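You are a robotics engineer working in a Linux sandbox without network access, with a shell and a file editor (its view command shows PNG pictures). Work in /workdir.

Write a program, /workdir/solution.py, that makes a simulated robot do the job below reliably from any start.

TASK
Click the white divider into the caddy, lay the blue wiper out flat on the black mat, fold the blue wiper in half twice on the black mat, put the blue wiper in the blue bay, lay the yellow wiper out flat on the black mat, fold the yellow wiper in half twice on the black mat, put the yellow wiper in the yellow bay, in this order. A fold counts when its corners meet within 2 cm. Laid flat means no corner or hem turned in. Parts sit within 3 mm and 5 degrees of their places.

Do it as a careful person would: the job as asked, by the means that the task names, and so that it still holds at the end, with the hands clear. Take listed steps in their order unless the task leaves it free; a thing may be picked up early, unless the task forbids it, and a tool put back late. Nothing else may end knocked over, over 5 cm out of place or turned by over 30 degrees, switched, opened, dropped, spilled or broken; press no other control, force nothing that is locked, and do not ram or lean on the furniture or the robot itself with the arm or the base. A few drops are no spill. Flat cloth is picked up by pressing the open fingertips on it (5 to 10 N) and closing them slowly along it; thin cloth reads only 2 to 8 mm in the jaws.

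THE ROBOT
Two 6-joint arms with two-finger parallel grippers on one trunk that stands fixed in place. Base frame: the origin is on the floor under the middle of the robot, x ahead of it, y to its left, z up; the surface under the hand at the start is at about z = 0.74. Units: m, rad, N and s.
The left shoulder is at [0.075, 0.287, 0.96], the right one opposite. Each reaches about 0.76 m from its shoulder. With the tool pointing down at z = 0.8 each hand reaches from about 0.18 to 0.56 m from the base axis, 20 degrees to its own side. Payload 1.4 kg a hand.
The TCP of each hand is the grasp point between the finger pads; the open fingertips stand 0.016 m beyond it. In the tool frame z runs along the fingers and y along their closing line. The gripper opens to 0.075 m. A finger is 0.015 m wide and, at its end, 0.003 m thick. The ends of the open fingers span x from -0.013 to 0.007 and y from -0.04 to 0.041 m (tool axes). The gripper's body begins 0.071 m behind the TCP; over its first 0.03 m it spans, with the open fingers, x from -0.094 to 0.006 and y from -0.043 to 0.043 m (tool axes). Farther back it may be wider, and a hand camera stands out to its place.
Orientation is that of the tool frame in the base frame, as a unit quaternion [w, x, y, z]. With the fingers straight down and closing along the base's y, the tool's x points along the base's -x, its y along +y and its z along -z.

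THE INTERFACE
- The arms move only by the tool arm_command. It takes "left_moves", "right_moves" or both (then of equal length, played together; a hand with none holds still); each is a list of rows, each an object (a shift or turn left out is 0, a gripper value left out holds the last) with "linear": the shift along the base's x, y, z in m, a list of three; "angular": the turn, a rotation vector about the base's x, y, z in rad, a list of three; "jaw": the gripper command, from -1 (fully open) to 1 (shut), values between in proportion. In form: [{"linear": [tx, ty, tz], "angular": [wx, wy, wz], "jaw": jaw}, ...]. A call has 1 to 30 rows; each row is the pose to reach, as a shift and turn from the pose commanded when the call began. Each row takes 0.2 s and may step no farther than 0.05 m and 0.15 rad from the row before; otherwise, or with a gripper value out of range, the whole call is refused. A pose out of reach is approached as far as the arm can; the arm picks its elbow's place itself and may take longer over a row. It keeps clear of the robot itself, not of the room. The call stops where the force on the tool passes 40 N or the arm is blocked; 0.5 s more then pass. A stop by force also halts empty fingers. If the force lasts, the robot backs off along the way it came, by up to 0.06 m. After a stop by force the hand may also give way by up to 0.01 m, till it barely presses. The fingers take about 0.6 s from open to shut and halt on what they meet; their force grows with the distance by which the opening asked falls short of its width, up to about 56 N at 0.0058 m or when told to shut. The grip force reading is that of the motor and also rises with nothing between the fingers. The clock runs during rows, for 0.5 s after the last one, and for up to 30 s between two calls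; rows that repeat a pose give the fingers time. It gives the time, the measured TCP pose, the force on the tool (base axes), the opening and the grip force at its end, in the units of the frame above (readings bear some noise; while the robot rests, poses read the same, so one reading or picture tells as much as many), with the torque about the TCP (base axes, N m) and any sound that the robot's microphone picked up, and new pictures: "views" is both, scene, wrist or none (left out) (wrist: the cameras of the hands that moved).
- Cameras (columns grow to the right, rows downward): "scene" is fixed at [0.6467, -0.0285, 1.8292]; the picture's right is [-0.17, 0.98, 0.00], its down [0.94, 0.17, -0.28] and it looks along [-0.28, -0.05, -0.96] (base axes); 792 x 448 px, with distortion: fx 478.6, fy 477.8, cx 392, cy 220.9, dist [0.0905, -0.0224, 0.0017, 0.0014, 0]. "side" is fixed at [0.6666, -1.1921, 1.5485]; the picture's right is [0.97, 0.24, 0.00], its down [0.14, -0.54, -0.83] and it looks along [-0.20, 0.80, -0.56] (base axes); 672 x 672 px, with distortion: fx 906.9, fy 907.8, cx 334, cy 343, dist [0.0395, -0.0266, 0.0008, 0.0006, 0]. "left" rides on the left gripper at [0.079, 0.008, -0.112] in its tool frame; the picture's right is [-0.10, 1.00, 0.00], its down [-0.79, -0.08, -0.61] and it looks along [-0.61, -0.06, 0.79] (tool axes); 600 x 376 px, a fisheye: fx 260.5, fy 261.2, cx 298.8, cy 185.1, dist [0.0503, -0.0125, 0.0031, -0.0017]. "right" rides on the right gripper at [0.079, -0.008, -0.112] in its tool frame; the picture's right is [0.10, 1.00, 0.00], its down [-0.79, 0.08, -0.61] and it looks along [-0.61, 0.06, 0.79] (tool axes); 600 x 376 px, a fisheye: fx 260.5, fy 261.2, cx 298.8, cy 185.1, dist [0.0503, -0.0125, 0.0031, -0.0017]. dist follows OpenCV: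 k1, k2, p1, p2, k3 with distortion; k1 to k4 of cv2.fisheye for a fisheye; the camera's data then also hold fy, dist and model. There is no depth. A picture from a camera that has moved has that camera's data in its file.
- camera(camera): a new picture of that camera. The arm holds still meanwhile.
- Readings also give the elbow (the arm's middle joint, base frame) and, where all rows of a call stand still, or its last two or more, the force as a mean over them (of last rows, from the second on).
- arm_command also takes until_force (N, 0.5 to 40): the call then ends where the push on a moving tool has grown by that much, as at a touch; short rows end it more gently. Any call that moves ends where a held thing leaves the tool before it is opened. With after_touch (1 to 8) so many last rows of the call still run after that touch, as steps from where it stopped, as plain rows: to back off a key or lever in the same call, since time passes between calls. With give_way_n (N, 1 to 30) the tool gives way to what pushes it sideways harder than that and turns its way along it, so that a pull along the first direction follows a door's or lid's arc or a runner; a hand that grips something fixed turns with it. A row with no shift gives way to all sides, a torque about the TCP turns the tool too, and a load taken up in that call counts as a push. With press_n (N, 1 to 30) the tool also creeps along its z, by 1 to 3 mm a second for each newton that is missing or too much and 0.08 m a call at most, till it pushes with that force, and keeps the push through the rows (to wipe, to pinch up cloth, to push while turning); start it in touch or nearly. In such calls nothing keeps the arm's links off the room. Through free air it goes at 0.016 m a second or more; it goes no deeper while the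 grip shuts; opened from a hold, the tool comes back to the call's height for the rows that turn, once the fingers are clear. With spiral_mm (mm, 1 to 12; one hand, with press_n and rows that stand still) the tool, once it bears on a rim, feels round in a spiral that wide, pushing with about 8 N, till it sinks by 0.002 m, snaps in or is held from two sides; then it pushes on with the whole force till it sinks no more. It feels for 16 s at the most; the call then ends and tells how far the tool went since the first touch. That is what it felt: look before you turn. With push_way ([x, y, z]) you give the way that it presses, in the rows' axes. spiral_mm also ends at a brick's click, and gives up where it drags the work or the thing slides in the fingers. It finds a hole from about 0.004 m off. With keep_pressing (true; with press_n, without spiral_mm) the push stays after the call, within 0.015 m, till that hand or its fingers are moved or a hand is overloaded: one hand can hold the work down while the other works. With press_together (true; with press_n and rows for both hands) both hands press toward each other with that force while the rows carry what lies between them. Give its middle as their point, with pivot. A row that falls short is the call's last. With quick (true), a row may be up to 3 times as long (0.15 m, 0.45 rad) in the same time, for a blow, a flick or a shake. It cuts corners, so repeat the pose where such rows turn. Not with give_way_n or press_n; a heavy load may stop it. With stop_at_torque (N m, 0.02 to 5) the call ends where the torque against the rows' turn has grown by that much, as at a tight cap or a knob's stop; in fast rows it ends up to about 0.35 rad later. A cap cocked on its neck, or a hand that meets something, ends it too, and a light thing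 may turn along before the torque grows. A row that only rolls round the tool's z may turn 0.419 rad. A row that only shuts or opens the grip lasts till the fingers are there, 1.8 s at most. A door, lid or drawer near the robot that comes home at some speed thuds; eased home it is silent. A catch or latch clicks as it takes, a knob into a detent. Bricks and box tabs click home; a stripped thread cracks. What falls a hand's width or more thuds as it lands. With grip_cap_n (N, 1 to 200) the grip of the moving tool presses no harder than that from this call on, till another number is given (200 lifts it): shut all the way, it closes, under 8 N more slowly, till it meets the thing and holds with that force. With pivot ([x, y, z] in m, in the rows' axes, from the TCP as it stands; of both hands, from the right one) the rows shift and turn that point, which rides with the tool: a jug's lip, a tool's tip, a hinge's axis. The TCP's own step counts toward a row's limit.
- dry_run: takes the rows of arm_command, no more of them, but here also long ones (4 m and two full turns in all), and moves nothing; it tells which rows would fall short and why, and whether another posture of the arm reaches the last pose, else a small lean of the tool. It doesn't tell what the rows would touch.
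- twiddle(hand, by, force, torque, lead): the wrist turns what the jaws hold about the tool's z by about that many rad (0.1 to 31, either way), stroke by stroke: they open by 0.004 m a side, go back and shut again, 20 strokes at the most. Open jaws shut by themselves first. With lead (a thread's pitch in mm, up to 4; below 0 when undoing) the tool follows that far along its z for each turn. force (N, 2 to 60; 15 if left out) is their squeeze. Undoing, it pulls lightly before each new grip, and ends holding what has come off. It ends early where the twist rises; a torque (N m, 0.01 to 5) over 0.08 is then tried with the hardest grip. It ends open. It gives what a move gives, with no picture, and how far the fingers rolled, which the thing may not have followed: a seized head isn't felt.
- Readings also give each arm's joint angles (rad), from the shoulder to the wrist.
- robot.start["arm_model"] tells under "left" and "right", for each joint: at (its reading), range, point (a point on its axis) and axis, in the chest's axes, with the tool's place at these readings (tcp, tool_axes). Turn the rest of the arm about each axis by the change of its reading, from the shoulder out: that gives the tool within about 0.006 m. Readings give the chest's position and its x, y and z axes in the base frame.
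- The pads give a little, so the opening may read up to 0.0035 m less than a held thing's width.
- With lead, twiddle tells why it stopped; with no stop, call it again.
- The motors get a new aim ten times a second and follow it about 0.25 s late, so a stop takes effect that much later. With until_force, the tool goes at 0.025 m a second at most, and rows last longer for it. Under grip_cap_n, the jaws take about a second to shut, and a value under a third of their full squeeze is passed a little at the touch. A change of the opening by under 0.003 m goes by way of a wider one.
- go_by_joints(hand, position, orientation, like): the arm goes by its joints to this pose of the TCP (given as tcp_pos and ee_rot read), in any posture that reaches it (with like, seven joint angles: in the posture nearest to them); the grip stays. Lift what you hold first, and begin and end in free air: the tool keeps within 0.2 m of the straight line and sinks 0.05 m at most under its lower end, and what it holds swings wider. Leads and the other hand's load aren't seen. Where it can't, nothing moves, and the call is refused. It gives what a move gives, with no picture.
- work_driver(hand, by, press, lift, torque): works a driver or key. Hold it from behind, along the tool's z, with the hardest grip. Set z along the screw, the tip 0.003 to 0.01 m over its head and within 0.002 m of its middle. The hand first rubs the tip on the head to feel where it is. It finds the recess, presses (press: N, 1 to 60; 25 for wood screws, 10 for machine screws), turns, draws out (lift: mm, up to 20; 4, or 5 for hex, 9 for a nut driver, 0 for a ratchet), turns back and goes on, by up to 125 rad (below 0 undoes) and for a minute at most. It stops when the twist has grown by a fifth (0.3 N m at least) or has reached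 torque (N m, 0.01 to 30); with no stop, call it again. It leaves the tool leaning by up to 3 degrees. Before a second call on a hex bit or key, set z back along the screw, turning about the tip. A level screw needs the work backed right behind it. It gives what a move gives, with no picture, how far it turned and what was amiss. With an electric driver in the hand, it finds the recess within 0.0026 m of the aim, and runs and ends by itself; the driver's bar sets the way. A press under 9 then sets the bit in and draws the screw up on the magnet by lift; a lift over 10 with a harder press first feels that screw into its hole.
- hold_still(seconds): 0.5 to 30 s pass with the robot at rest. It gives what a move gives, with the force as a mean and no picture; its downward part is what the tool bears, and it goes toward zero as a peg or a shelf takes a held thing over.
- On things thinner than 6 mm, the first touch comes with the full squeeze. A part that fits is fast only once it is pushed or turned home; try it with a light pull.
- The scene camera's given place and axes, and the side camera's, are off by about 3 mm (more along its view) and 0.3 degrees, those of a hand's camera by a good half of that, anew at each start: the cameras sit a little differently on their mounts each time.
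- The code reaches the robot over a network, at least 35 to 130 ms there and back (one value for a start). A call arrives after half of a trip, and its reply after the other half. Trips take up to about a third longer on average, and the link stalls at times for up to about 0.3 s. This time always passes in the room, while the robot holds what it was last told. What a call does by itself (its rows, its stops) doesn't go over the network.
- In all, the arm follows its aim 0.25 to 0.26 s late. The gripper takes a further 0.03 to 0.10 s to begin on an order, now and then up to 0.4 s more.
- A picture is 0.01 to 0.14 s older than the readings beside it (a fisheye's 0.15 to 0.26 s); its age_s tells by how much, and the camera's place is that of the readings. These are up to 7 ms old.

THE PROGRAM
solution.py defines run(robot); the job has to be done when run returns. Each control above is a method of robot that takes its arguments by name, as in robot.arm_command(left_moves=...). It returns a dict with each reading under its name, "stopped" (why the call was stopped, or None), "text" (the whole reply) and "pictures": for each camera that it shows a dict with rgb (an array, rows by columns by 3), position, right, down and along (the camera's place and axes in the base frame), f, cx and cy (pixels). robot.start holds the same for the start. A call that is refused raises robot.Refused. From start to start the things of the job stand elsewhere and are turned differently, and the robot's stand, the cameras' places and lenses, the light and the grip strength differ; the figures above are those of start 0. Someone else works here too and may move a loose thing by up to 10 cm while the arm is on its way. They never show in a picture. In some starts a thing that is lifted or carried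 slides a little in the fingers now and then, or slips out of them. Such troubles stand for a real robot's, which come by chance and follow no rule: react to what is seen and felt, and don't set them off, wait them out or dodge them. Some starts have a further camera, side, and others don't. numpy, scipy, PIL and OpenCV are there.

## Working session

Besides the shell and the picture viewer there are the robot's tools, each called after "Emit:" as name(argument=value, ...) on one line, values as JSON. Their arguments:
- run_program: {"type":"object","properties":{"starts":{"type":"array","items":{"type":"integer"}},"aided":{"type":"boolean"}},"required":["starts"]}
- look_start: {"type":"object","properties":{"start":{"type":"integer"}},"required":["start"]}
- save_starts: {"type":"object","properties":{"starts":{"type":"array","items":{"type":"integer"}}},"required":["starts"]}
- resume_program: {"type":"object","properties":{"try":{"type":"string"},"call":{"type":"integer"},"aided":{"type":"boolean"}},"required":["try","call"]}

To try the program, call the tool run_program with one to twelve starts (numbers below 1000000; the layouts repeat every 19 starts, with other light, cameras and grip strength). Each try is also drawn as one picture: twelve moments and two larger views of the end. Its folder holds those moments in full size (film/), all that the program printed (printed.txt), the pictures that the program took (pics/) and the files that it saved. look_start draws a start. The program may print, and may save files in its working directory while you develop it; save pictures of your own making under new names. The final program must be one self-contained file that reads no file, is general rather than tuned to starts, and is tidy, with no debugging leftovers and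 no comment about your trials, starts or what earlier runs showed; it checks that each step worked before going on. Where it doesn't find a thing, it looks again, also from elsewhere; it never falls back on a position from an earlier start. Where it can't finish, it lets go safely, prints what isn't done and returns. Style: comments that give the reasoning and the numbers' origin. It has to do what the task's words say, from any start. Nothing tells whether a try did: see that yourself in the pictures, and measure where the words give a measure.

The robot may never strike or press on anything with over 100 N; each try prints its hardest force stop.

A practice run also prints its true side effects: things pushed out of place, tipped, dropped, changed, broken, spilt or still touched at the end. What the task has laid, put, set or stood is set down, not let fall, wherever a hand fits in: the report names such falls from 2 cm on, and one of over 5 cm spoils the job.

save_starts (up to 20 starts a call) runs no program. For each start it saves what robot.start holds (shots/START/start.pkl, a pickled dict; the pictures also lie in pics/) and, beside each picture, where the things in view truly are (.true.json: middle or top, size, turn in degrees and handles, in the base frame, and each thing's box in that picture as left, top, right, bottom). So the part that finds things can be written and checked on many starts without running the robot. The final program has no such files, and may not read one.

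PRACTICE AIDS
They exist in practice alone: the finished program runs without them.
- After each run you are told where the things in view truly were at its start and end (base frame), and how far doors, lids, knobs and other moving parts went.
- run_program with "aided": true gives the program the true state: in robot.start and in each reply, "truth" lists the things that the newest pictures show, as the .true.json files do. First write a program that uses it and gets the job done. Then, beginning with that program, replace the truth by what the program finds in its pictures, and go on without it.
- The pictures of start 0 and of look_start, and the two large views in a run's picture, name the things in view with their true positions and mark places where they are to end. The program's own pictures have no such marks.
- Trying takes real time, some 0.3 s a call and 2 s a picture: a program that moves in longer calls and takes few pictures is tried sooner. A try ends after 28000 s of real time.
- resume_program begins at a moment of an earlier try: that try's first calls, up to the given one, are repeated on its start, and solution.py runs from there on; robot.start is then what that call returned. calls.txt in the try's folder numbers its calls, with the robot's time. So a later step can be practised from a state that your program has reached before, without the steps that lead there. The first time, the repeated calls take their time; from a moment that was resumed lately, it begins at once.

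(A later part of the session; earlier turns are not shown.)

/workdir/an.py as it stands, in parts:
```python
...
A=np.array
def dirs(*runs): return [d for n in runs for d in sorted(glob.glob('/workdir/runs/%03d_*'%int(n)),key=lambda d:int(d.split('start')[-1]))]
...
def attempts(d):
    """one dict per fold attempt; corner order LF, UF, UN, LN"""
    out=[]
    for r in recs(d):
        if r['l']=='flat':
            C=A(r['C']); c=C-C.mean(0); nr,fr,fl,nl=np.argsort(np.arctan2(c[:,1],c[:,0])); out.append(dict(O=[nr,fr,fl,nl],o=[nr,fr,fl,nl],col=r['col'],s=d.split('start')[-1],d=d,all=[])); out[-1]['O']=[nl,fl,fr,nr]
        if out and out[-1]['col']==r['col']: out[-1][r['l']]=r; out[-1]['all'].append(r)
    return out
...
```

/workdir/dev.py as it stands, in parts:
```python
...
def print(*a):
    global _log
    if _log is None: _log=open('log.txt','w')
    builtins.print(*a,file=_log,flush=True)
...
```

Emit:
run_program(starts=[184,185,186,187,188,189,190,191,192,193,194,196], aided=true)

```text
start 184: the program ran to its end; ended at 601 s after 194 calls; force stops 1, the hardest at 54 N; side effects: none; picture: runs/273_start184/film.png
truly, at the start (base frame, m): white divider middle [0.445, -0.379, 0.771], turned -2.0 degrees; blue wiper middle [0.338, 0.187, 0.762], its own corners [[0.276, 0.274, 0.741], [0.312, 0.191, 0.741], [0.335, 0.076, 0.744], [0.413, 0.261, 0.743]], 30% lying open; black mat top [0.47, -0.14, 0.743], turned -90.0 degrees; blue bay top [0.356, -0.51, 0.744], turned -90.0 degrees; yellow wiper middle [0.592, 0.119, 0.759], its own corners [[0.548, 0.188, 0.741], [0.638, 0.135, 0.741], [0.677, 0.041, 0.744], [0.482, 0.132, 0.741]], 33% lying open; yellow bay top [0.544, -0.51, 0.744], turned -90.0 degrees; wiper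 caddy middle [0.45, -0.51, 0.758], turned -90.0 degrees
truly, at the end (base frame, m): white divider middle [0.45, -0.51, 0.775], turned -90.0 degrees; blue wiper middle [0.361, -0.516, 0.748], its own corners [[0.426, -0.447, 0.745], [0.422, -0.445, 0.763], [0.423, -0.444, 0.761], [0.418, -0.451, 0.746]], 26% lying open; black mat top [0.47, -0.14, 0.743], turned -90.0 degrees; blue bay top [0.356, -0.51, 0.744], turned -90.0 degrees; yellow wiper middle [0.551, -0.519, 0.749], its own corners [[0.622, -0.465, 0.745], [0.624, -0.462, 0.747], [0.629, -0.455, 0.748], [0.621, -0.465, 0.759]], 26% lying open; yellow bay top [0.544, -0.51, 0.744], turned -90.0 degrees; wiper caddy middle [0.45, -0.51, 0.758], turned -90.0 degrees; folded blue t-shirt middle [0.452, 0.751, 0.769], turned -89.0 degrees; folded blue t-shirt middle [0.46, 0.742, 0.749], turned -91.0 degrees

start 185: the program ran to its end; ended at 906 s after 295 calls; force stops 0; side effects: none; picture: runs/273_start185/film.png
truly, at the start (base frame, m): white divider middle [0.412, -0.226, 0.771], turned 3.0 degrees; blue wiper middle [0.345, 0.321, 0.76], its own corners [[0.291, 0.409, 0.741], [0.311, 0.308, 0.741], [0.344, 0.225, 0.741], [0.411, 0.392, 0.743]], 31% lying open; black mat top [0.47, 0.01, 0.743], turned -90.0 degrees; blue bay top [0.356, -0.36, 0.744], turned -90.0 degrees; yellow wiper middle [0.646, 0.305, 0.756], its own corners [[0.602, 0.373, 0.741], [0.701, 0.328, 0.741], [0.721, 0.206, 0.741], [0.52, 0.295, 0.741]], 36% lying open; yellow bay top [0.544, -0.36, 0.744], turned -90.0 degrees; wiper caddy middle [0.45, -0.36, 0.758], turned -90.0 degrees
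truly, at the end (base frame, m): white divider middle [0.45, -0.36, 0.775], turned -90.0 degrees; blue wiper middle [0.352, -0.367, 0.749], its own corners [[0.42, -0.306, 0.745], [0.417, -0.298, 0.756], [0.414, -0.295, 0.755], [0.419, -0.301, 0.746]], 26% lying open; black mat top [0.47, 0.01, 0.743], turned -90.0 degrees; blue bay top [0.356, -0.36, 0.744], turned -90.0 degrees; yellow wiper middle [0.556, -0.36, 0.749], its own corners [[0.629, -0.294, 0.756], [0.61, -0.308, 0.753], [0.626, -0.301, 0.745], [0.619, -0.297, 0.745]], 25% lying open; yellow bay top [0.544, -0.36, 0.744], turned -90.0 degrees; wiper caddy middle [0.45, -0.36, 0.758], turned -90.0 degrees

start 186: the program ran to its end; ended at 508 s after 164 calls; force stops 0; side effects: none; picture: runs/273_start186/film.png
truly, at the start (base frame, m): white divider middle [0.467, -0.18, 0.771], turned 1.0 degrees; blue wiper middle [0.324, 0.369, 0.762], its own corners [[0.258, 0.447, 0.741], [0.296, 0.369, 0.741], [0.311, 0.278, 0.741], [0.401, 0.44, 0.743]], 28% lying open; black mat top [0.47, 0.06, 0.743], turned -90.0 degrees; blue bay top [0.356, -0.31, 0.744], turned -90.0 degrees; yellow wiper middle [0.583, 0.338, 0.759], its own corners [[0.56, 0.401, 0.741], [0.643, 0.337, 0.741], [0.662, 0.262, 0.744], [0.449, 0.335, 0.741]], 33% lying open; yellow bay top [0.544, -0.31, 0.744], turned -90.0 degrees; wiper caddy middle [0.45, -0.31, 0.758], turned -90.0 degrees
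truly, at the end (base frame, m): white divider middle [0.45, -0.31, 0.775], turned -90.0 degrees; blue wiper middle [0.355, -0.307, 0.748], its own corners [[0.421, -0.241, 0.745], [0.421, -0.241, 0.755], [0.414, -0.232, 0.755], [0.419, -0.235, 0.748]], 27% lying open; black mat top [0.47, 0.06, 0.743], turned -90.0 degrees; blue bay top [0.356, -0.31, 0.744], turned -90.0 degrees; yellow wiper middle [0.549, -0.312, 0.748], its own corners [[0.615, -0.249, 0.745], [0.615, -0.249, 0.747], [0.62, -0.241, 0.749], [0.617, -0.248, 0.752]], 27% lying open; yellow bay top [0.544, -0.31, 0.744], turned -90.0 degrees

start 187: the program ran to its end; ended at 1012 s after 323 calls; force stops 0; side effects: none; picture: runs/273_start187/film.png
truly, at the start (base frame, m): white divider middle [0.431, -0.219, 0.771], turned 173.0 degrees; blue wiper middle [0.395, 0.321, 0.76], its own corners [[0.341, 0.409, 0.741], [0.361, 0.308, 0.741], [0.394, 0.225, 0.741], [0.461, 0.392, 0.743]], 31% lying open; black mat top [0.52, 0.01, 0.743], turned -90.0 degrees; blue bay top [0.406, -0.36, 0.744], turned -90.0 degrees; yellow wiper middle [0.65, 0.353, 0.756], its own corners [[0.616, 0.405, 0.741], [0.701, 0.343, 0.741], [0.724, 0.242, 0.741], [0.527, 0.358, 0.741]], 36% lying open; yellow bay top [0.594, -0.36, 0.744], turned -90.0 degrees; wiper caddy middle [0.5, -0.36, 0.758], turned -90.0 degrees
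truly, at the end (base frame, m): white divider middle [0.5, -0.36, 0.775], turned 90.0 degrees; blue wiper middle [0.411, -0.364, 0.748], its own corners [[0.476, -0.296, 0.745], [0.478, -0.297, 0.754], [0.478, -0.292, 0.754], [0.473, -0.292, 0.747]], 27% lying open; black mat top [0.52, 0.01, 0.743], turned -90.0 degrees; blue bay top [0.406, -0.36, 0.744], turned -90.0 degrees; yellow wiper middle [0.512, 0.03, 0.755], its own corners [[0.554, 0.103, 0.76], [0.553, 0.098, 0.757], [0.521, 0.118, 0.75], [0.545, 0.104, 0.744]], 20% lying open; yellow bay top [0.594, -0.36, 0.744], turned -90.0 degrees; wiper caddy middle [0.5, -0.36, 0.758], turned -90.0 degrees

start 188: the program ran to its end; ended at 724 s after 240 calls; force stops 2, the hardest at 40 N; side effects: none; picture: runs/273_start188/film.png
truly, at the start (base frame, m): white divider middle [0.452, -0.275, 0.771], turned -2.0 degrees; blue wiper middle [0.337, 0.274, 0.761], its own corners [[0.282, 0.363, 0.744], [0.301, 0.276, 0.741], [0.338, 0.164, 0.741], [0.394, 0.344, 0.741]], 28% lying open; black mat top [0.47, -0.04, 0.743], turned -90.0 degrees; blue bay top [0.356, -0.41, 0.744], turned -90.0 degrees; yellow wiper middle [0.576, 0.238, 0.759], its own corners [[0.556, 0.306, 0.741], [0.645, 0.237, 0.741], [0.648, 0.158, 0.747], [0.471, 0.238, 0.743]], 32% lying open; yellow bay top [0.544, -0.41, 0.744], turned -90.0 degrees; wiper caddy middle [0.45, -0.41, 0.758], turned -90.0 degrees
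truly, at the end (base frame, m): white divider middle [0.45, -0.41, 0.775], turned -90.0 degrees; blue wiper middle [0.365, -0.426, 0.748], its own corners [[0.433, -0.363, 0.745], [0.435, -0.365, 0.75], [0.432, -0.356, 0.75], [0.434, -0.358, 0.747]], 26% lying open; black mat top [0.47, -0.04, 0.743], turned -90.0 degrees; blue bay top [0.356, -0.41, 0.744], turned -90.0 degrees; yellow wiper middle [0.55, -0.427, 0.748], its own corners [[0.626, -0.367, 0.748], [0.615, -0.364, 0.745], [0.615, -0.36, 0.746], [0.621, -0.36, 0.748]], 26% lying open; yellow bay top [0.544, -0.41, 0.744], turned -90.0 degrees; wiper caddy middle [0.45, -0.41, 0.758], turned -90.0 degrees

start 189: the program ran to its end; ended at 1130 s after 354 calls; force stops 0; side effects: none; picture: runs/273_start189/film.png
truly, at the start (base frame, m): white divider middle [0.493, -0.229, 0.771], turned 6.0 degrees; blue wiper middle [0.366, 0.348, 0.76], its own corners [[0.303, 0.423, 0.741], [0.339, 0.343, 0.741], [0.39, 0.238, 0.741], [0.406, 0.426, 0.742]], 29% lying open; black mat top [0.52, 0.01, 0.743], turned -90.0 degrees; blue bay top [0.406, -0.36, 0.744], turned -90.0 degrees; yellow wiper middle [0.626, 0.246, 0.76], its own corners [[0.622, 0.319, 0.741], [0.69, 0.246, 0.743], [0.684, 0.135, 0.746], [0.54, 0.278, 0.741]], 32% lying open; yellow bay top [0.594, -0.36, 0.744], turned -90.0 degrees; wiper caddy middle [0.5, -0.36, 0.758], turned -90.0 degrees
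truly, at the end (base frame, m): white divider middle [0.5, -0.36, 0.775], turned -90.0 degrees; blue wiper middle [0.402, -0.367, 0.748], its own corners [[0.475, -0.3, 0.753], [0.452, -0.304, 0.754], [0.463, -0.3, 0.745], [0.477, -0.308, 0.76]], 27% lying open; black mat top [0.52, 0.01, 0.743], turned -90.0 degrees; blue bay top [0.406, -0.36, 0.744], turned -90.0 degrees; yellow wiper middle [0.52, 0.032, 0.754], its own corners [[0.549, 0.113, 0.747], [0.548, 0.104, 0.757], [0.566, 0.1, 0.75], [0.548, 0.111, 0.744]], 20% lying open; yellow bay top [0.594, -0.36, 0.744], turned -90.0 degrees; wiper caddy middle [0.5, -0.36, 0.758], turned -90.0 degrees

start 190: the program ran to its end; ended at 718 s after 224 calls; force stops 1, the hardest at 40 N; side effects: none; picture: runs/273_start190/film.png
truly, at the start (base frame, m): white divider middle [0.473, -0.329, 0.771], turned -3.0 degrees; blue wiper middle [0.311, 0.233, 0.759], its own corners [[0.251, 0.325, 0.741], [0.273, 0.221, 0.741], [0.31, 0.146, 0.741], [0.39, 0.306, 0.743]], 31% lying open; black mat top [0.47, -0.09, 0.743], turned -90.0 degrees; blue bay top [0.356, -0.46, 0.744], turned -90.0 degrees; yellow wiper middle [0.608, 0.206, 0.757], its own corners [[0.574, 0.253, 0.741], [0.655, 0.202, 0.741], [0.692, 0.13, 0.741], [0.486, 0.208, 0.741]], 33% lying open; yellow bay top [0.544, -0.46, 0.744], turned -90.0 degrees; wiper caddy middle [0.45, -0.46, 0.758], turned -90.0 degrees
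truly, at the end (base frame, m): white divider middle [0.45, -0.46, 0.775], turned -90.0 degrees; blue wiper middle [0.364, -0.457, 0.749], its own corners [[0.43, -0.389, 0.746], [0.428, -0.386, 0.746], [0.429, -0.389, 0.751], [0.433, -0.401, 0.756]], 26% lying open; black mat top [0.47, -0.09, 0.743], turned -90.0 degrees; blue bay top [0.356, -0.46, 0.744], turned -90.0 degrees; yellow wiper middle [0.513, -0.057, 0.744], its own corners [[0.653, 0.087, 0.751], [0.66, -0.193, 0.744], [0.373, -0.201, 0.749], [0.383, 0.067, 0.744]], 99% lying open; yellow bay top [0.544, -0.46, 0.744], turned -90.0 degrees; wiper caddy middle [0.45, -0.46, 0.758], turned -90.0 degrees

start 191: the program ran to its end; ended at 610 s after 195 calls; force stops 0; side effects: none; picture: runs/273_start191/film.png
truly, at the start (base frame, m): white divider middle [0.438, -0.227, 0.771], turned 1.0 degrees; blue wiper middle [0.395, 0.321, 0.76], its own corners [[0.341, 0.409, 0.741], [0.361, 0.308, 0.741], [0.394, 0.225, 0.741], [0.461, 0.392, 0.743]], 31% lying open; black mat top [0.52, 0.01, 0.743], turned -90.0 degrees; blue bay top [0.406, -0.36, 0.744], turned -90.0 degrees; yellow wiper middle [0.654, 0.312, 0.756], its own corners [[0.636, 0.361, 0.741], [0.703, 0.306, 0.741], [0.707, 0.198, 0.75], [0.52, 0.35, 0.741]], 36% lying open; yellow bay top [0.594, -0.36, 0.744], turned -90.0 degrees
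truly, at the end (base frame, m): white divider middle [0.5, -0.36, 0.775], turned -90.0 degrees; blue wiper middle [0.531, -0.034, 0.745], its own corners [[0.419, -0.196, 0.744], [0.639, -0.119, 0.744], [0.651, 0.125, 0.745], [0.373, 0.084, 0.744]], 98% lying open; black mat top [0.52, 0.01, 0.743], turned -90.0 degrees; blue bay top [0.406, -0.36, 0.744], turned -90.0 degrees; yellow wiper middle [0.654, 0.312, 0.756], its own corners [[0.636, 0.361, 0.741], [0.703, 0.306, 0.741], [0.707, 0.198, 0.75], [0.52, 0.35, 0.741]], 36% lying open; yellow bay top [0.594, -0.36, 0.744], turned -90.0 degrees; wiper caddy middle [0.5, -0.36, 0.758], turned -90.0 degrees

start 192: the program ran to its end; ended at 926 s after 301 calls; force stops 2, the hardest at 40 N; side effects: none; picture: runs/273_start192/film.png
truly, at the start (base frame, m): white divider middle [0.424, -0.333, 0.771], turned 2.0 degrees; blue wiper middle [0.321, 0.248, 0.762], its own corners [[0.276, 0.338, 0.741], [0.282, 0.236, 0.741], [0.331, 0.142, 0.741], [0.39, 0.315, 0.743]], 30% lying open; black mat top [0.47, -0.09, 0.743], turned -90.0 degrees; blue bay top [0.356, -0.46, 0.744], turned -90.0 degrees; yellow wiper middle [0.576, 0.195, 0.758], its own corners [[0.566, 0.26, 0.741], [0.625, 0.181, 0.741], [0.621, 0.081, 0.744], [0.458, 0.233, 0.741]], 33% lying open; yellow bay top [0.544, -0.46, 0.744], turned -90.0 degrees; wiper caddy middle [0.45, -0.46, 0.758], turned -90.0 degrees
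truly, at the end (base frame, m): white divider middle [0.45, -0.46, 0.775], turned -90.0 degrees; blue wiper middle [0.359, -0.466, 0.748], its own corners [[0.423, -0.399, 0.759], [0.42, -0.392, 0.76], [0.412, -0.388, 0.75], [0.414, -0.394, 0.748]], 27% lying open; black mat top [0.47, -0.09, 0.743], turned -90.0 degrees; blue bay top [0.356, -0.46, 0.744], turned -90.0 degrees; yellow wiper middle [0.56, -0.47, 0.748], its own corners [[0.631, -0.404, 0.748], [0.631, -0.407, 0.756], [0.634, -0.412, 0.754], [0.63, -0.408, 0.746]], 26% lying open; yellow bay top [0.544, -0.46, 0.744], turned -90.0 degrees; wiper caddy middle [0.45, -0.46, 0.758], turned -90.0 degrees; folded blue t-shirt middle [0.452, 0.801, 0.769], turned -89.0 degrees

start 193: the program ran to its end; ended at 1019 s after 317 calls; force stops 1, the hardest at 48 N; side effects: none; picture: runs/273_start193/film.png
truly, at the start (base frame, m): white divider middle [0.37, -0.37, 0.771], turned 0.0 degrees; blue wiper middle [0.247, 0.204, 0.76], its own corners [[0.194, 0.272, 0.741], [0.202, 0.175, 0.741], [0.285, 0.087, 0.741], [0.32, 0.271, 0.743]], 30% lying open; black mat top [0.42, -0.14, 0.743], turned -90.0 degrees; blue bay top [0.306, -0.51, 0.744], turned -90.0 degrees; yellow wiper middle [0.544, 0.17, 0.757], its own corners [[0.505, 0.233, 0.741], [0.6, 0.185, 0.741], [0.614, 0.068, 0.748], [0.411, 0.177, 0.741]], 36% lying open; yellow bay top [0.494, -0.51, 0.744], turned -90.0 degrees; wiper caddy middle [0.4, -0.51, 0.758], turned -90.0 degrees
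truly, at the end (base frame, m): white divider middle [0.4, -0.51, 0.775], turned -90.0 degrees; blue wiper middle [0.386, -0.117, 0.758], its own corners [[0.394, -0.213, 0.746], [0.436, -0.159, 0.744], [0.435, 0.046, 0.746], [0.468, -0.2, 0.753]], 36% lying open; black mat top [0.42, -0.14, 0.743], turned -90.0 degrees; blue bay top [0.306, -0.51, 0.744], turned -90.0 degrees; yellow wiper middle [0.544, 0.17, 0.757], its own corners [[0.505, 0.233, 0.741], [0.6, 0.185, 0.741], [0.614, 0.068, 0.748], [0.411, 0.177, 0.741]], 36% lying open; yellow bay top [0.494, -0.51, 0.744], turned -90.0 degrees; wiper caddy middle [0.4, -0.51, 0.758], turned -90.0 degrees

start 194: the program ran to its end; ended at 615 s after 196 calls; force stops 1, the hardest at 40 N; side effects: none; picture: runs/273_start194/film.png
truly, at the start (base frame, m): white divider middle [0.428, -0.382, 0.771], turned -3.0 degrees; blue wiper middle [0.319, 0.212, 0.76], its own corners [[0.259, 0.302, 0.741], [0.279, 0.21, 0.741], [0.308, 0.121, 0.741], [0.396, 0.278, 0.743]], 29% lying open; black mat top [0.47, -0.14, 0.743], turned -90.0 degrees; blue bay top [0.356, -0.51, 0.744], turned -90.0 degrees; yellow wiper middle [0.588, 0.162, 0.758], its own corners [[0.612, 0.222, 0.743], [0.636, 0.136, 0.741], [0.6, 0.046, 0.745], [0.488, 0.24, 0.741]], 32% lying open; yellow bay top [0.544, -0.51, 0.744], turned -90.0 degrees; wiper caddy middle [0.45, -0.51, 0.758], turned -90.0 degrees
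truly, at the end (base frame, m): white divider middle [0.45, -0.51, 0.775], turned -90.0 degrees; blue wiper middle [0.365, -0.522, 0.748], its own corners [[0.428, -0.453, 0.745], [0.43, -0.451, 0.752], [0.428, -0.448, 0.751], [0.427, -0.449, 0.749]], 27% lying open; black mat top [0.47, -0.14, 0.743], turned -90.0 degrees; blue bay top [0.356, -0.51, 0.744], turned -90.0 degrees; yellow wiper middle [0.562, -0.529, 0.749], its own corners [[0.627, -0.459, 0.747], [0.633, -0.463, 0.748], [0.634, -0.463, 0.754], [0.625, -0.464, 0.745]], 26% lying open; yellow bay top [0.544, -0.51, 0.744], turned -90.0 degrees; wiper caddy middle [0.45, -0.51, 0.758], turned -90.0 degrees; folded blue t-shirt middle [0.452, 0.751, 0.769], turned -89.0 degrees; folded blue t-shirt middle [0.46, 0.742, 0.749], turned -91.0 degrees

start 196: the program ran to its end; ended at 777 s after 266 calls; force stops 2, the hardest at 40 N; side effects: none; picture: runs/273_start196/film.png
truly, at the start (base frame, m): white divider middle [0.374, -0.18, 0.771], turned 0.0 degrees; blue wiper middle [0.258, 0.406, 0.758], its own corners [[0.194, 0.498, 0.741], [0.236, 0.398, 0.741], [0.264, 0.302, 0.741], [0.332, 0.482, 0.743]], 32% lying open; black mat top [0.42, 0.06, 0.743], turned -90.0 degrees; blue bay top [0.306, -0.31, 0.744], turned -90.0 degrees; yellow wiper middle [0.522, 0.423, 0.757], its own corners [[0.493, 0.494, 0.741], [0.582, 0.436, 0.741], [0.597, 0.344, 0.741], [0.404, 0.427, 0.741]], 34% lying open; yellow bay top [0.494, -0.31, 0.744], turned -90.0 degrees; wiper caddy middle [0.4, -0.31, 0.758], turned -90.0 degrees
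truly, at the end (base frame, m): white divider middle [0.4, -0.31, 0.775], turned -90.0 degrees; blue wiper middle [0.311, -0.308, 0.748], its own corners [[0.381, -0.246, 0.745], [0.382, -0.247, 0.753], [0.379, -0.236, 0.752], [0.379, -0.244, 0.746]], 26% lying open; black mat top [0.42, 0.06, 0.743], turned -90.0 degrees; blue bay top [0.306, -0.31, 0.744], turned -90.0 degrees; yellow wiper middle [0.496, -0.326, 0.749], its own corners [[0.56, -0.258, 0.745], [0.559, -0.255, 0.746], [0.555, -0.247, 0.748], [0.549, -0.264, 0.761]], 27% lying open; yellow bay top [0.494, -0.31, 0.744], turned -90.0 degrees; wiper caddy middle [0.4, -0.31, 0.758], turned -90.0 degrees
```

```bash
cd /workdir; python3 an.py cone+stows+notes+flats 273; grep -h "TEST caddy" runs/273*/log.txt | awk '{printf "%s ",$3}'
```

```text
07:26:45
start shear | fold1 top-bottom x,y(along swing): lying, held | end P1 P2 P3 rel P4: x (y) (z) = spread flat top | stowed
0 184b@69  -3 r| -3  -6,  2   4| -2  -2  -5 (  2   4  -3) ( 18  16   1) =18  8 19 @86| 19
0 185y@150 14 r| -5   2,  5  11| -3 -11  -2 ( 16  26   4) (  3   3   0) =28 28 19 @167
0 185y@257 -5 r| -7  -7, 22  -7|-13   3  -7 ( -6  12  -6) ( 11  16   1) =25 24 22 @273| 24
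0 186b@47  11 r|  0   5, 10  11|  3  -5   0 ( -4  11   5) ( 11  11   2) =17 17 20 @64| 15
0 187y@187-12 r| 22 -22, 11 -25| 20  22  33 (-15  17 -10) (  6   3   8) =35 34 26 @203
0 187y@268 28 r|-16  20,  2  22| 10   7 -20 (  7  -6  19) ( 14  13   8) =37 37 22 @285| 37  38  39  39
0 188b@54  14 r|  3   6,  2   7|  5   1   3 (  4  10   7) (  5   4   2) =11 10 18 @70| 12   9
0 189y@299 21 r|  2   2, -6  15|  7  -3   1 (  3  -6   3) ( 20  13   2) =21 13 21 @316| 21  19  21  21
0 190b@80  14 r|  0   4,  3   4|  3   2  -1 ( -4   1   6) (  7   5  -2) =14 11 20 @97| 19  19
0 192b@161  7 r|  9  10, -1   4| 13  12   4 (  7   4  11) ( 11   9  -5) =19 15 21 @178| 21  18
0 192b@48  -3 r| 22 -15,  0 -10| 37  33  18 (-29  -9  -7) (  0   2   0) =47 47 21 @65
0 194b@68  11 r|  1   4, -1   7|  4   0   0 (  2   5   5) (  7   6   4) = 8  5 19 @84|  8
0 196b@96   3 r|  1  -3,  3   3|  7   0  -2 ( -5  11   1) (  7  10   1) =18 17 24 @114| 12
1 184y@156  0 r|  1   3, 11  -1| -1   4   1 (  0  13   3) ( 14   3   2) =18 14 17 @172| 17
1 185b@59   9 r| -2   3, -1   7|  0  -6  -2 (  4  13   5) (  9   9   1) =17 14 21 @76| 16
1 186y@125 -4 r|  3  -2,  8   0| 10   8   3 ( -4  10   0) (  4   4   2) =14 14 21 @142| 10
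1 187b@62   8 r| -3   2,  0   6|  2   3  -3 ( -7   3   4) (  9   8   1) =14 12 17 @79| 10
1 188y@191 16 r|  3   1,  1   7| 13  10   2 (  2  -1   1) (  4   3   1) =14 13 18 @207| 16  13
1 189b@182  0 r| -3 -16,  3   4|  9  12 -12 (-22  -8  -9) ( 39  27  11) =46 25 44 @199| 26
1 189b@62   9 r|  0  -9,-16  -2|  6 -10  -1 ( -2  17  -4) (  4   7   3) =25 25 21 @79
1 191b@58   7 r| -1 -10,-30 -10| 14 -34   0 (  0  38  -9) (  0   4   2) =61 61 21 @75
1 192y@251  3 r|  3   1,  1   4|  7   4   1 (  1   0   3) ( 12   9   2) =14  7 19 @268| 12  10
1 193b@196 -5 r|  0 -19,-11 -20
1 193b@290 28 r|  3  15, 17  29
1 193b@78   0 r| -2   4, 15  -6
1 194y@147  9 r|  7   3,  0   7|  8   6   1 (  5   2   8) (  8   3   1) =12  9 19 @163| 12  13
1 196y@204 -1 r|  1   2, 12   5| -4  -1   0 ( -3  14   5) ( 16   0   0) =24 17 22 @222| 24  28  22
change of P1,P2,P3 rel P4 in y: by line-up | scoop (P4 abs) | wall | in | released ; gap, pin travel
67 71 88 69 72 80 98 70 77 93 71 67 66 62 66 71 88 Traceback (most recent call last):
  File "/workdir/an.py", line 151, in <module>
    os.system('date +%T'); [globals()[f](*sys.argv[2:]) for f in sys.argv[1].split('+')]
                            ~~~~~~~~~~~~^^^^^^^^^^^^^^^
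  File "/workdir/an.py", line 63, in stows
    y=[float(re.search(r'^#%d .*\| r \[[^,]*, ([^,]*)'%(R[k]['call']-j),T,re.M)[1]) for j in range(1,4) if re.search(r'^#%d '%(R[k]['call']-j),T,re.M)]
             ~~~~~~~~~~~~~~~~~~~~~~~~~~~~~~~~~~~~~~~~~~~~~~~~~~~~~~~~~~~~~~~~~~^^^
TypeError: 'NoneType' object is not subscriptable
```

```bash
cd /workdir; python3 an.py notes+flats 273; grep -h -B1 "stopped.*force\|stopped.* N" runs/273*/log.txt | grep -v "^--" | cut -c1-150 | head -30
```

```text
07:27:17
184 done 2 sees [8, 7] 
185 done 2 sees [6, 21] Folding yellow : its corners do not meet
186 done 2 sees [5, 6] 
187 done 1 sees [7, 23] Folding yellow : its corners do not meet; Putting yellow : a hand could not get there x4; Giving up: it is not inside its bay
188 done 2 sees [5, 12] Laying blue : it is not in fingers; Putting blue : a hand was blocked; Laying yellow : it is not in fingers; Putting yellow : a hand was blocked
189 done 1 sees [21, 11] Folding blue : its corners do not meet; Putting yellow : a hand could not get there x4; Giving up: it is not inside its bay
190 done 1 sees [8, 14] Putting blue : a hand was blocked; Laying yellow : it has been moved; Giving up: it does not lie flat
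191 done 0 sees [21, 0] Folding blue : its corners do not meet; Giving up: it does not lie flat
192 done 2 sees [18, 6] Folding blue : its corners do not meet; Laying blue : it is not in fingers; Putting blue : a hand was blocked; Putting yellow : a hand was blocked
193 done 0 sees [36, 0] Folding blue : a hand could not go on x3; Laying blue : a hand was blocked; Giving up: its corners do not meet
194 done 2 sees [6, 6] Divider: it has slid in fingers; Putting yellow : a hand was blocked
196 done 2 sees [11, 10] Laying blue : it is not in fingers x2; Laying yellow : it is not in fingers; Putting yellow : a hand was blocked x2
184: (29)H(k6 b30 w4 s-11)30(k10 b24 w4 s-15)21(k9 b30 w4 s-10)30(k2 b24 w4 s-8)20(k3 b28 w4 s7)30(k1 b26 w4 s5)20(k1 b26 w4 s6) // (31)T(65)H(k10 b26 w4 s5)21(k8 b26 w2 s1)30(k4 b22 w3 s0)20(k9 b21 w5 s21)31(k5 b24 w5 s8) // 
185: (29)T(40)H(k9 b26 w6 s-12)30(k3 b18 w4 s-6)20(k2 b18 w4 s7)20(k5 b20 w4 s10) // (35)T(80)H(k11 b29 w7 s0)30(k7 b24 w5 s1)20(k9 b22 w5 s9)21(k12 b24 w7 s7)30(k9 b22 w6 s9)20(k11 b20 w7 s16) // (51)H(65)H(k34 b40 w19 s-9)30(k11 b44 w5 s1)21(k8 b42 w4 s1)21(k9 b38 w3 s4)309(k6 b44 w3 s2)21(k8 b38 w3 s4)309(k6 b40 w4 s1)21(k11 b40 w3 s5)20(k9 b33 w5 s22)31(k9 b34 w3 s13) // 
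186: (28)T(39)H(k10 b24 w5 s-10)30(k2 b19 w3 s-8)20(k4 b19 w3 s9) // (31)T(47)H(k11 b18 w5 s4)21(k4 b17 w3 s1)20(k7 b18 w5 s21)31(k3 b18 w5 s5) // 
187: (30)T(42)H(k25 b18 w17 s-9)30(k4 b18 w4 s-10)20(k2 b17 w4 s5)21(k6 b18 w8 s6)20(k7 b17 w6 s12) // (35)T(60)H(k10 b46 w3 s9)21(k5 b48 w2 s5)30(k1 b48 w2 s2)30(k1 b46 w2 s1)219(k1 b48 w2 s2)30(k0 b46 w2 s2)219(k0 b48 w2 s2)30(k2 b48 w2 s1)219(k1 b48 w2 s2)30(k2 b48 w3 s2)20(k6 b46 w6 s23)31(k4 b48 w3 s11) // (32)H(78)H(k14 b39 w8 s6)30(k4 b26 w6 s1)21(k5 b26 w5 s2)21(k7 b28 w6 s4)30(k4 b26 w5 s2)20(k8 b26 w5 s14) // 
188: (27)H!(27)H(k4 b18 w5 s-5)30(k1 b17 w3 s-3)20(k3 b18 w6 s15) // (30)T(61)H!(61)H(79)H(81)S(79)H(k8 b22 w6 s-3)30(k4 b19 w3 s3)20(k7 b25 w7 s12)30(k3 b18 w4 s5)21(k2 b20 w5 s7)20(k9 b24 w7 s14) // 
189: (28)T(42)H(k7 b18 w4 s-12)30(k2 b18 w3 s-8)20(k3 b17 w4 s9)21(k2 b17 w4 s8)20(k6 b17 w3 s10) // (35)H(50)H(k101 b59 w62 s-40)T(k115 b130 w65 s-48)H(k20 b35 w11 s0)30(k20 b32 w8 s-5)21(k9 b34 w5 s0)30(k13 b21 w6 s-1)21(k6 b28 w6 s2)30(k6 b24 w5 s1)21(k9 b34 w6 s5)20(k11 b28 w7 s22)31(k11 b28 w8 s14) // (31)H(35)H(73)H(k11 b30 w4 s3)30(k4 b30 w3 s4)21(k5 b28 w3 s4)30(k2 b28 w3 s4)219(k2 b30 w3 s2)30(k1 b30 w2 s2)21(k1 b28 w2 s2)20(k7 b30 w4 s13) // 
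190: (31)T(31)H(47)H(56)H(k20 b17 w11 s-3)21(k11 b17 w6 s0)30(k4 b17 w6 s0)20(k7 b17 w9 s18) // (31)T(57)S!(57)S(54)H(79)H(k5 b34 w4 s2)21(k3 b30 w3 s1)30(k2 b42 w3 s3)21(k4 b30 w3 s3)309(k2 b36 w4 s2)21(k3 b36 w4 s2)309(k0 b34 w3 s1)21(k0 b34 w3 s1)20(k7 b36 w8 s26)31
191: (30)T(41)H(k8 b17 w5 s-9)30(k2 b16 w3 s-6)20(k6 b16 w3 s9)20(k5 b15 w3 s9) // (46)H(60)H(k37 b22 w18 s-16)30(k39 b24 w19 s-15)H(k24 b43 w18 s-15)21(k19 b40 w14 s-9)30(k17 b46 w11 s-8)30(k19 b46 w13 s-5)219(k13 b48 w12 s-9)30(k18 b46 w13 s-9)219(k7 b68 w17 s-7)H(k50 b34 w36 s-29)S(82)H(k40 b46 w25 s22)21
192: (30)H(k14 b20 w12 s-13)30(k2 b20 w6 s-10)20(k2 b17 w5 s-4)20(k1 b20 w5 s-1) // (37)H(51)H(71)S(73)H!(73)H(k22 b18 w15 s-2)30(k20 b17 w14 s-11)21(k19 b17 w12 s-4)21(k16 b17 w12 s-3)30(k8 b17 w6 s1)20(k15 b17 w7 s13)21(k13 b17 w9 s10) // (31)T(59)H(k35 b18 w10 s2)21(k3 b17 w5 s5)20(k5 b18 w5 s22)31(k0 b18 w3 s1) // 
193: (29)H(k9 b40 w5 s-15)30(k0 b38 w3 s-10)21(k3 b38 w4 s-8)21(k4 b36 w4 s-11)309(k2 b38 w4 s-5)21(k1 b38 w3 s-6)309(k2 b39 w3 s-4)21(k2 b38 w3 s-6)20(k5 b35 w8 s18) // (52)H(69)H(65)H(k16 b30 w9 s2)30(k7 b34 w4 s3)21(k5 b34 w4 s2)21(k6 b34 w4 s5)30(k1 b35 w3 s4)21(k4 b34 w3 s4)30(k2 b35 w4 s4)21(k4 b34 w3 s4)20(k19 b34 w7 s19)30(k5 b32 w3 s14) // (31)H(66)H(k16 b34 w7 s11)30(k8 b32 w6 s4)21(k6 b32 w5 s3)30(k4 b34 w4 s2)219(k5 b34 w4 s1)30(k8 b30 w5 s0)20(k4 b32 w4 s2)20!(k4 b32 w4 s2) // 
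194: (29)T(45)H(k8 b22 w5 s-4)30(k-1 b20 w4 s-5)20(k-2 b18 w4 s6)20(k0 b20 w5 s12) // (30)T(52)H(k8 b18 w4 s9)21(k1 b18 w3 s4)20(k4 b19 w6 s21)31(k1 b18 w3 s7) // 
196: (31)T!(31)T!(29)T(38)H(k15 b53 w36 s-2)H(k19 b17 w15 s-10)30(k6 b22 w6 s-7)20(k10 b22 w10 s10)21(k19 b16 w18 s5)30(k5 b20 w8 s7)20(k10 b20 w8 s7) // (32)T!(32)T(66)H(k11 b28 w5 s-2)21(k4 b28 w4 s0)30(k3 b26 w2 s-2)21(k2 b26 w2 s-1)30(k2 b26 w3 s-2)20(k7 b26 w4 s22)31(k4 b24 w3 s9) // 
#60 /smooth/stroke/slide/glide t190(+2.0) | l [0.2663, -0.0641, 0.78] F[-0.9, 0.3, 0.1] gap 4.9 g0 | r [0.2794, -0.3043, 0.7711] F[2.8, -0.1, 4.1] gap
      >> stopped in row 6 (right hand): the force on the tool passed its limit at 54 N (the readings are from after the stop) (hand on the robot's bod
#79 lab/take/glide t236(+1.7) | r [0.4109, -0.0521, 0.7688] F[0.2, -0.9, 0.6] gap 44.6 g0
      >> stopped in row 6 (right hand): the force on the tool passed its limit at 40 N (the readings are from after the stop); the commanded pose is n
#216 lab/take/glide t651(+1.2) | r [0.4231, -0.0361, 0.7689] F[-1.7, 0.9, 0.6] gap 45.2 g0
      >> stopped in row 4 (right hand): the force on the tool passed its limit at 40 N (the readings are from after the stop); the commanded pose is n
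#106 lab/take/glide t340(+2.1) | r [0.4022, -0.0537, 0.7711] F[1.6, -0.7, 1.1] gap 44.2 g0
      >> stopped in row 8 (right hand): the force on the tool passed its limit at 40 N (the readings are from after the stop); the commanded pose is n
#187 lab/take/glide t586(+1.2) | r [0.3742, -0.0754, 0.7731] F[-1.0, -0.3, 1.4] gap 44.7 g0
      >> stopped in row 4 (right hand): the force on the tool passed its limit at 40 N (the readings are from after the stop); the commanded pose is n
#277 lab/take/glide t858(+1.3) | r [0.4115, -0.0664, 0.7733] F[-0.8, 0.0, 0.4] gap 44.6 g0
      >> stopped in row 4 (right hand): the force on the tool passed its limit at 40 N (the readings are from after the stop); the commanded pose is n
#264 /smooth/stroke/slide/glide t845(+2.0) | l [0.2651, -0.0167, 0.7643] F[-0.3, 0.9, 0.9] gap 4.2 g0 | r [0.2916, -0.2699, 0.7719] F[7.3, 0.2, 6.6] g
      >> stopped in row 7 (right hand): the force on the tool passed its limit at 48 N (the readings are from after the stop) (hand on the robot's bod
#172 lab/take/glide t540(+1.5) | r [0.4131, -0.1104, 0.7694] F[1.3, -1.3, 0.8] gap 45.2 g0
      >> stopped in row 5 (right hand): the force on the tool passed its limit at 40 N (the readings are from after the stop); the commanded pose is n
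#231 lab/take/glide t674(+1.4) | r [0.4093, 0.0037, 0.7744] F[-1.4, -0.5, 1.2] gap 45.0 g0
      >> stopped in row 5 (right hand): the force on the tool passed its limit at 40 N (the readings are from after the stop); the commanded pose is n
#242 lab/take/glide t710(+2.4) | r [0.4111, 0.0293, 0.7747] F[0.5, -1.7, 1.1] gap 44.9 g0
      >> stopped in row 10 (right hand): the force on the tool passed its limit at 40 N (the readings are from after the stop); the commanded pose is 
```

```bash
cd /workdir; python3 an.py show 273 all 'flat' 210
```

```text
07:27:17
```

View /workdir/tmp/a.png

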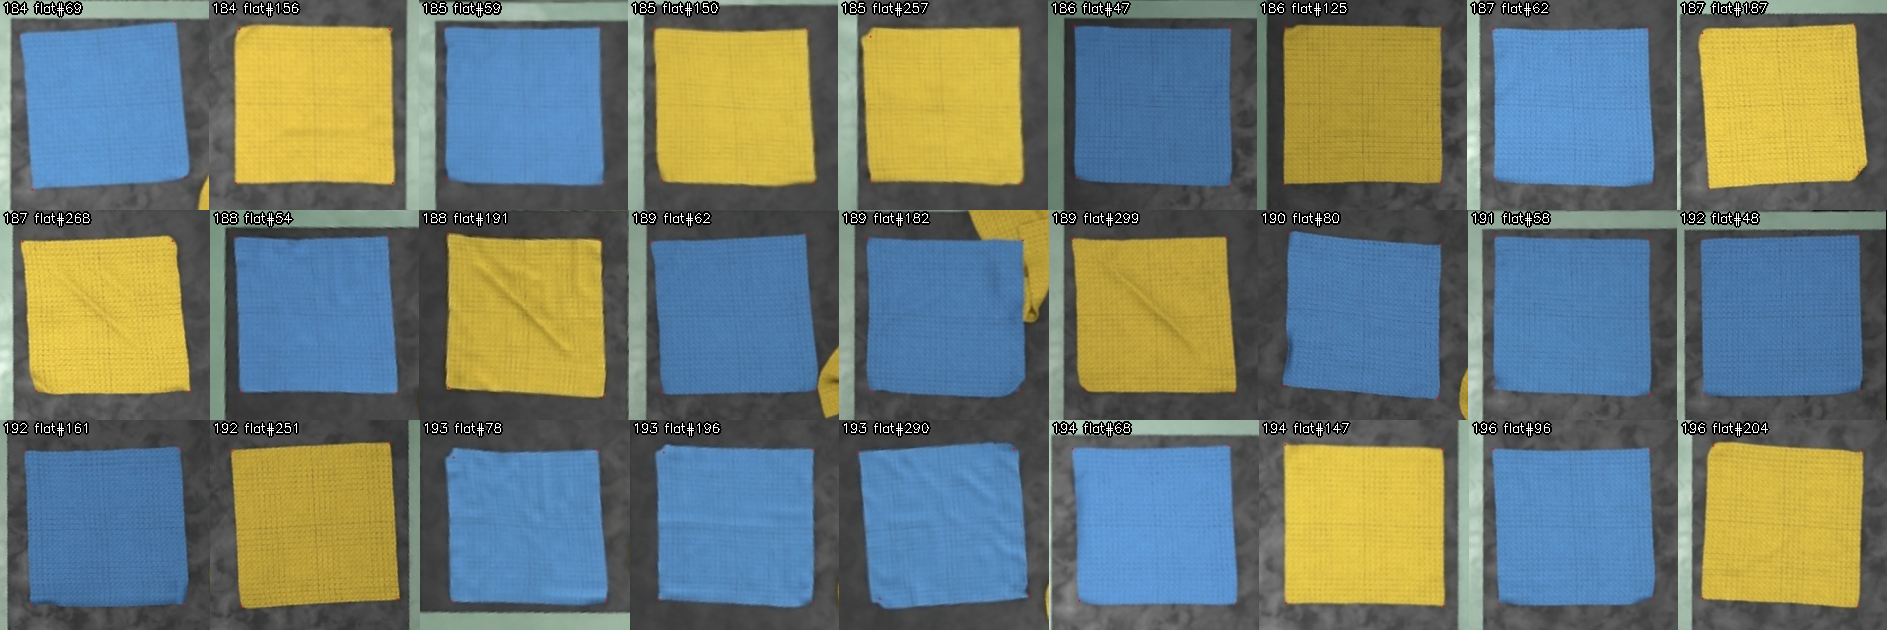

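```bash
cd /workdir; grep -h "robot's bod" runs/273_start184/calls.txt runs/273_start184/printed.txt | cut -c1-400; sed -n 60,61p runs/273_start184/calls.txt | cut -c1-600; grep -B8 "could not go on" runs/273_start193/log.txt | grep -v "^REC\|look" | cut -c1-230 | head -12;  grep -B5 "could not get there" runs/273_start187/log.txt | grep -v "^REC\|look" | cut -c1-230 | head -5
python3 - <<'EOF'
from an import *
for d in dirs(273,265):
    for a in attempts(d):
        if 'fold1' not in a: continue
        C=A(a['pinching_l']['C'])[a['o']]; S=A(a['fold1']['C'])[a['o']]*1e3; o='%s%s@%-3d'%(a['s'],a['col'][0],a['flat']['call'])
        for h,(n,f) in (('l',(3,2)),('r',(0,1))):
            u=C[f]-C[n]; u/=norm(u); t=A(a['pinching_'+h]['tip'])-(C[f]+C[n])/2; o+=' | %s off %3d in %3d roll %4.1f d %3d'%(h,t@u*1e3,abs(np.cross(u,t)[2])*1e3,a['pinching_'+h]['yaw'][2],(S[f]-S[n])[0])
        if d.split('/')[-1][:3]=='273': print(o,'gap %.1f'%(a['fold1']['gap'][1]*1e3))
EOF
```

```text
60 190.3 s arm_command
61 191.5 s arm_command
#90 d_neatly/swing/carry/glide t290(+6.5) | r [0.3611, -0.0154, 0.8035] F[1.3, 4.0, -0.5] gap 2.9 g8
#91 d_neatly/swing/carry/glide t291(+1.0) | r [0.3611, -0.0155, 0.8033] F[0.85, 2.12, -0.92] gap 2.9 g8
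TEST shift [-1.  3.  0.]
#92 d_neatly/swing/carry/glide t294(+3.4) | r [0.2853, 0.0371, 0.782] F[0.1, 0.4, 0.9] gap 2.9 g8
      >> right hand out of reach, approached as far as the arm can: row 14 (row 14: the arm would meet the robot's body; short by 0.006 m and 0.035 rad)
Folding the blue wiper: a hand could not go on; starting over.
--
#208 d_neatly/swing/carry/glide t671(+6.6) | r [0.3616, -0.0136, 0.8055] F[-0.7, -3.0, 0.3] gap 1.6 g51
#209 d_neatly/swing/carry/glide t672(+1.0) | r [0.3616, -0.0136, 0.8057] F[0.3, 0.4, -0.74] gap 1.6 g51
TEST shift [1. 1. 0.]
#210 d_neatly/swing/carry/glide t675(+3.2) | r [0.2862, 0.0352, 0.7816] F[0.4, 1.5, -1.3] gap 1.6 g51
      >> right hand out of reach, approached as far as the arm can: row 13 (row 13: the arm would meet the robot's body; short by 0.004 m and 0.035 rad)
#294 lab/take/touch/glide t909(+2.0) | l [0.4844, 0.0147, 0.7712] F[0.5, 0.1, 0.3] gap 74.8 g0
#295 lab/take/touch/stay t911(+1.8) | l [0.485, 0.0135, 0.7631] F[-2.76, 1.56, 6.74] gap 75.0 g0
#296 lab/take/stay t913(+2.4) | l [0.4891, 0.0097, 0.763] F[-2.02, 1.54, 8.06] gap 54.4 g0
#297 lab/take/travel/glide t918(+5.1) | r [0.5239, -0.093, 0.8205] F[1.3, 0.8, -1.1] gap 44.9 g0
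      >> right hand out of reach, approached as far as the arm can: row 23 (row 23: the arm can't take that pose from this posture; short by 0.003 m and 0.105 rad)
184b@69  | l off   2 in  14 roll  0.6 d  -2 | r off   3 in  17 roll  0.1 d   2 gap 2.0
184y@156 | l off  -4 in  21 roll  0.2 d   1 | r off  -3 in  15 roll  0.1 d  11 gap 1.9
185b@59  | l off   1 in  17 roll  0.3 d  -2 | r off  -1 in  15 roll  0.2 d  -1 gap 2.2
185y@150 | l off   0 in  16 roll  0.1 d  -5 | r off   3 in  17 roll  0.0 d   5 gap 2.2
185y@257 | l off   0 in  15 roll  0.2 d  -7 | r off  -1 in   8 roll -0.1 d  22 gap 1.5
186b@47  | l off   0 in  16 roll  0.2 d   0 | r off   1 in  15 roll  0.1 d  10 gap 2.3
186y@125 | l off  -2 in  17 roll -0.2 d   3 | r off   0 in  15 roll  0.0 d   8 gap 2.0
187b@62  | l off  -1 in  17 roll  0.4 d  -2 | r off   3 in  15 roll -0.0 d   0 gap 2.1
187y@187 | l off   0 in  12 roll  0.5 d  22 | r off  -4 in  16 roll -0.1 d  11 gap 2.1
187y@268 | l off  -4 in  16 roll  0.2 d -16 | r off   1 in  14 roll -0.2 d   2 gap 2.0
188b@54  | l off   2 in  14 roll  0.4 d   3 | r off   0 in  16 roll  0.4 d   2 gap 2.1
188y@191 | l off   0 in  17 roll  0.0 d   3 | r off   4 in  15 roll -0.1 d   1 gap 2.1
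189b@62  | l off   0 in  13 roll  0.4 d   0 | r off   0 in  17 roll  0.2 d -15 gap 2.6
189b@182 | l off   0 in  17 roll  0.7 d  -3 | r off   0 in  15 roll  0.1 d   3 gap 2.2
189y@299 | l off   0 in  15 roll  0.0 d   2 | r off   0 in  12 roll  0.1 d  -5 gap 2.8
190b@80  | l off  -2 in  17 roll -0.2 d   0 | r off  -1 in  15 roll  0.1 d   3 gap 2.5
191b@58  | l off  -3 in  16 roll -0.3 d  -1 | r off   3 in  17 roll  0.2 d -29 gap 1.8
192b@48  | l off  -2 in  20 roll  0.3 d  22 | r off   0 in  16 roll -0.1 d   0 gap 2.1
192b@161 | l off   0 in  17 roll  0.3 d   9 | r off   2 in  15 roll  0.2 d  -1 gap 2.8
192y@251 | l off   3 in  20 roll  0.1 d   3 | r off   0 in  13 roll  0.1 d   1 gap 2.8
193b@78  | l off   0 in  18 roll -0.1 d  -2 | r off  -8 in  12 roll -0.2 d  15 gap 2.6
193b@196 | l off  -1 in  15 roll  0.2 d   0 | r off   0 in   8 roll -0.0 d -11 gap 1.6
193b@290 | l off  -2 in  17 roll  0.3 d   3 | r off   4 in   8 roll -0.1 d  17 gap 2.5
194b@68  | l off   1 in  15 roll  0.2 d   1 | r off   1 in  15 roll -0.4 d  -1 gap 2.2
194y@147 | l off   1 in  16 roll  0.1 d   7 | r off   0 in  14 roll  0.1 d   0 gap 2.2
196b@96  | l off   1 in  19 roll  0.5 d   1 | r off   0 in  16 roll  0.1 d   3 gap 2.5
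196y@204 | l off  -4 in  16 roll  0.2 d   1 | r off   0 in  15 roll  0.1 d  12 gap 2.2
```

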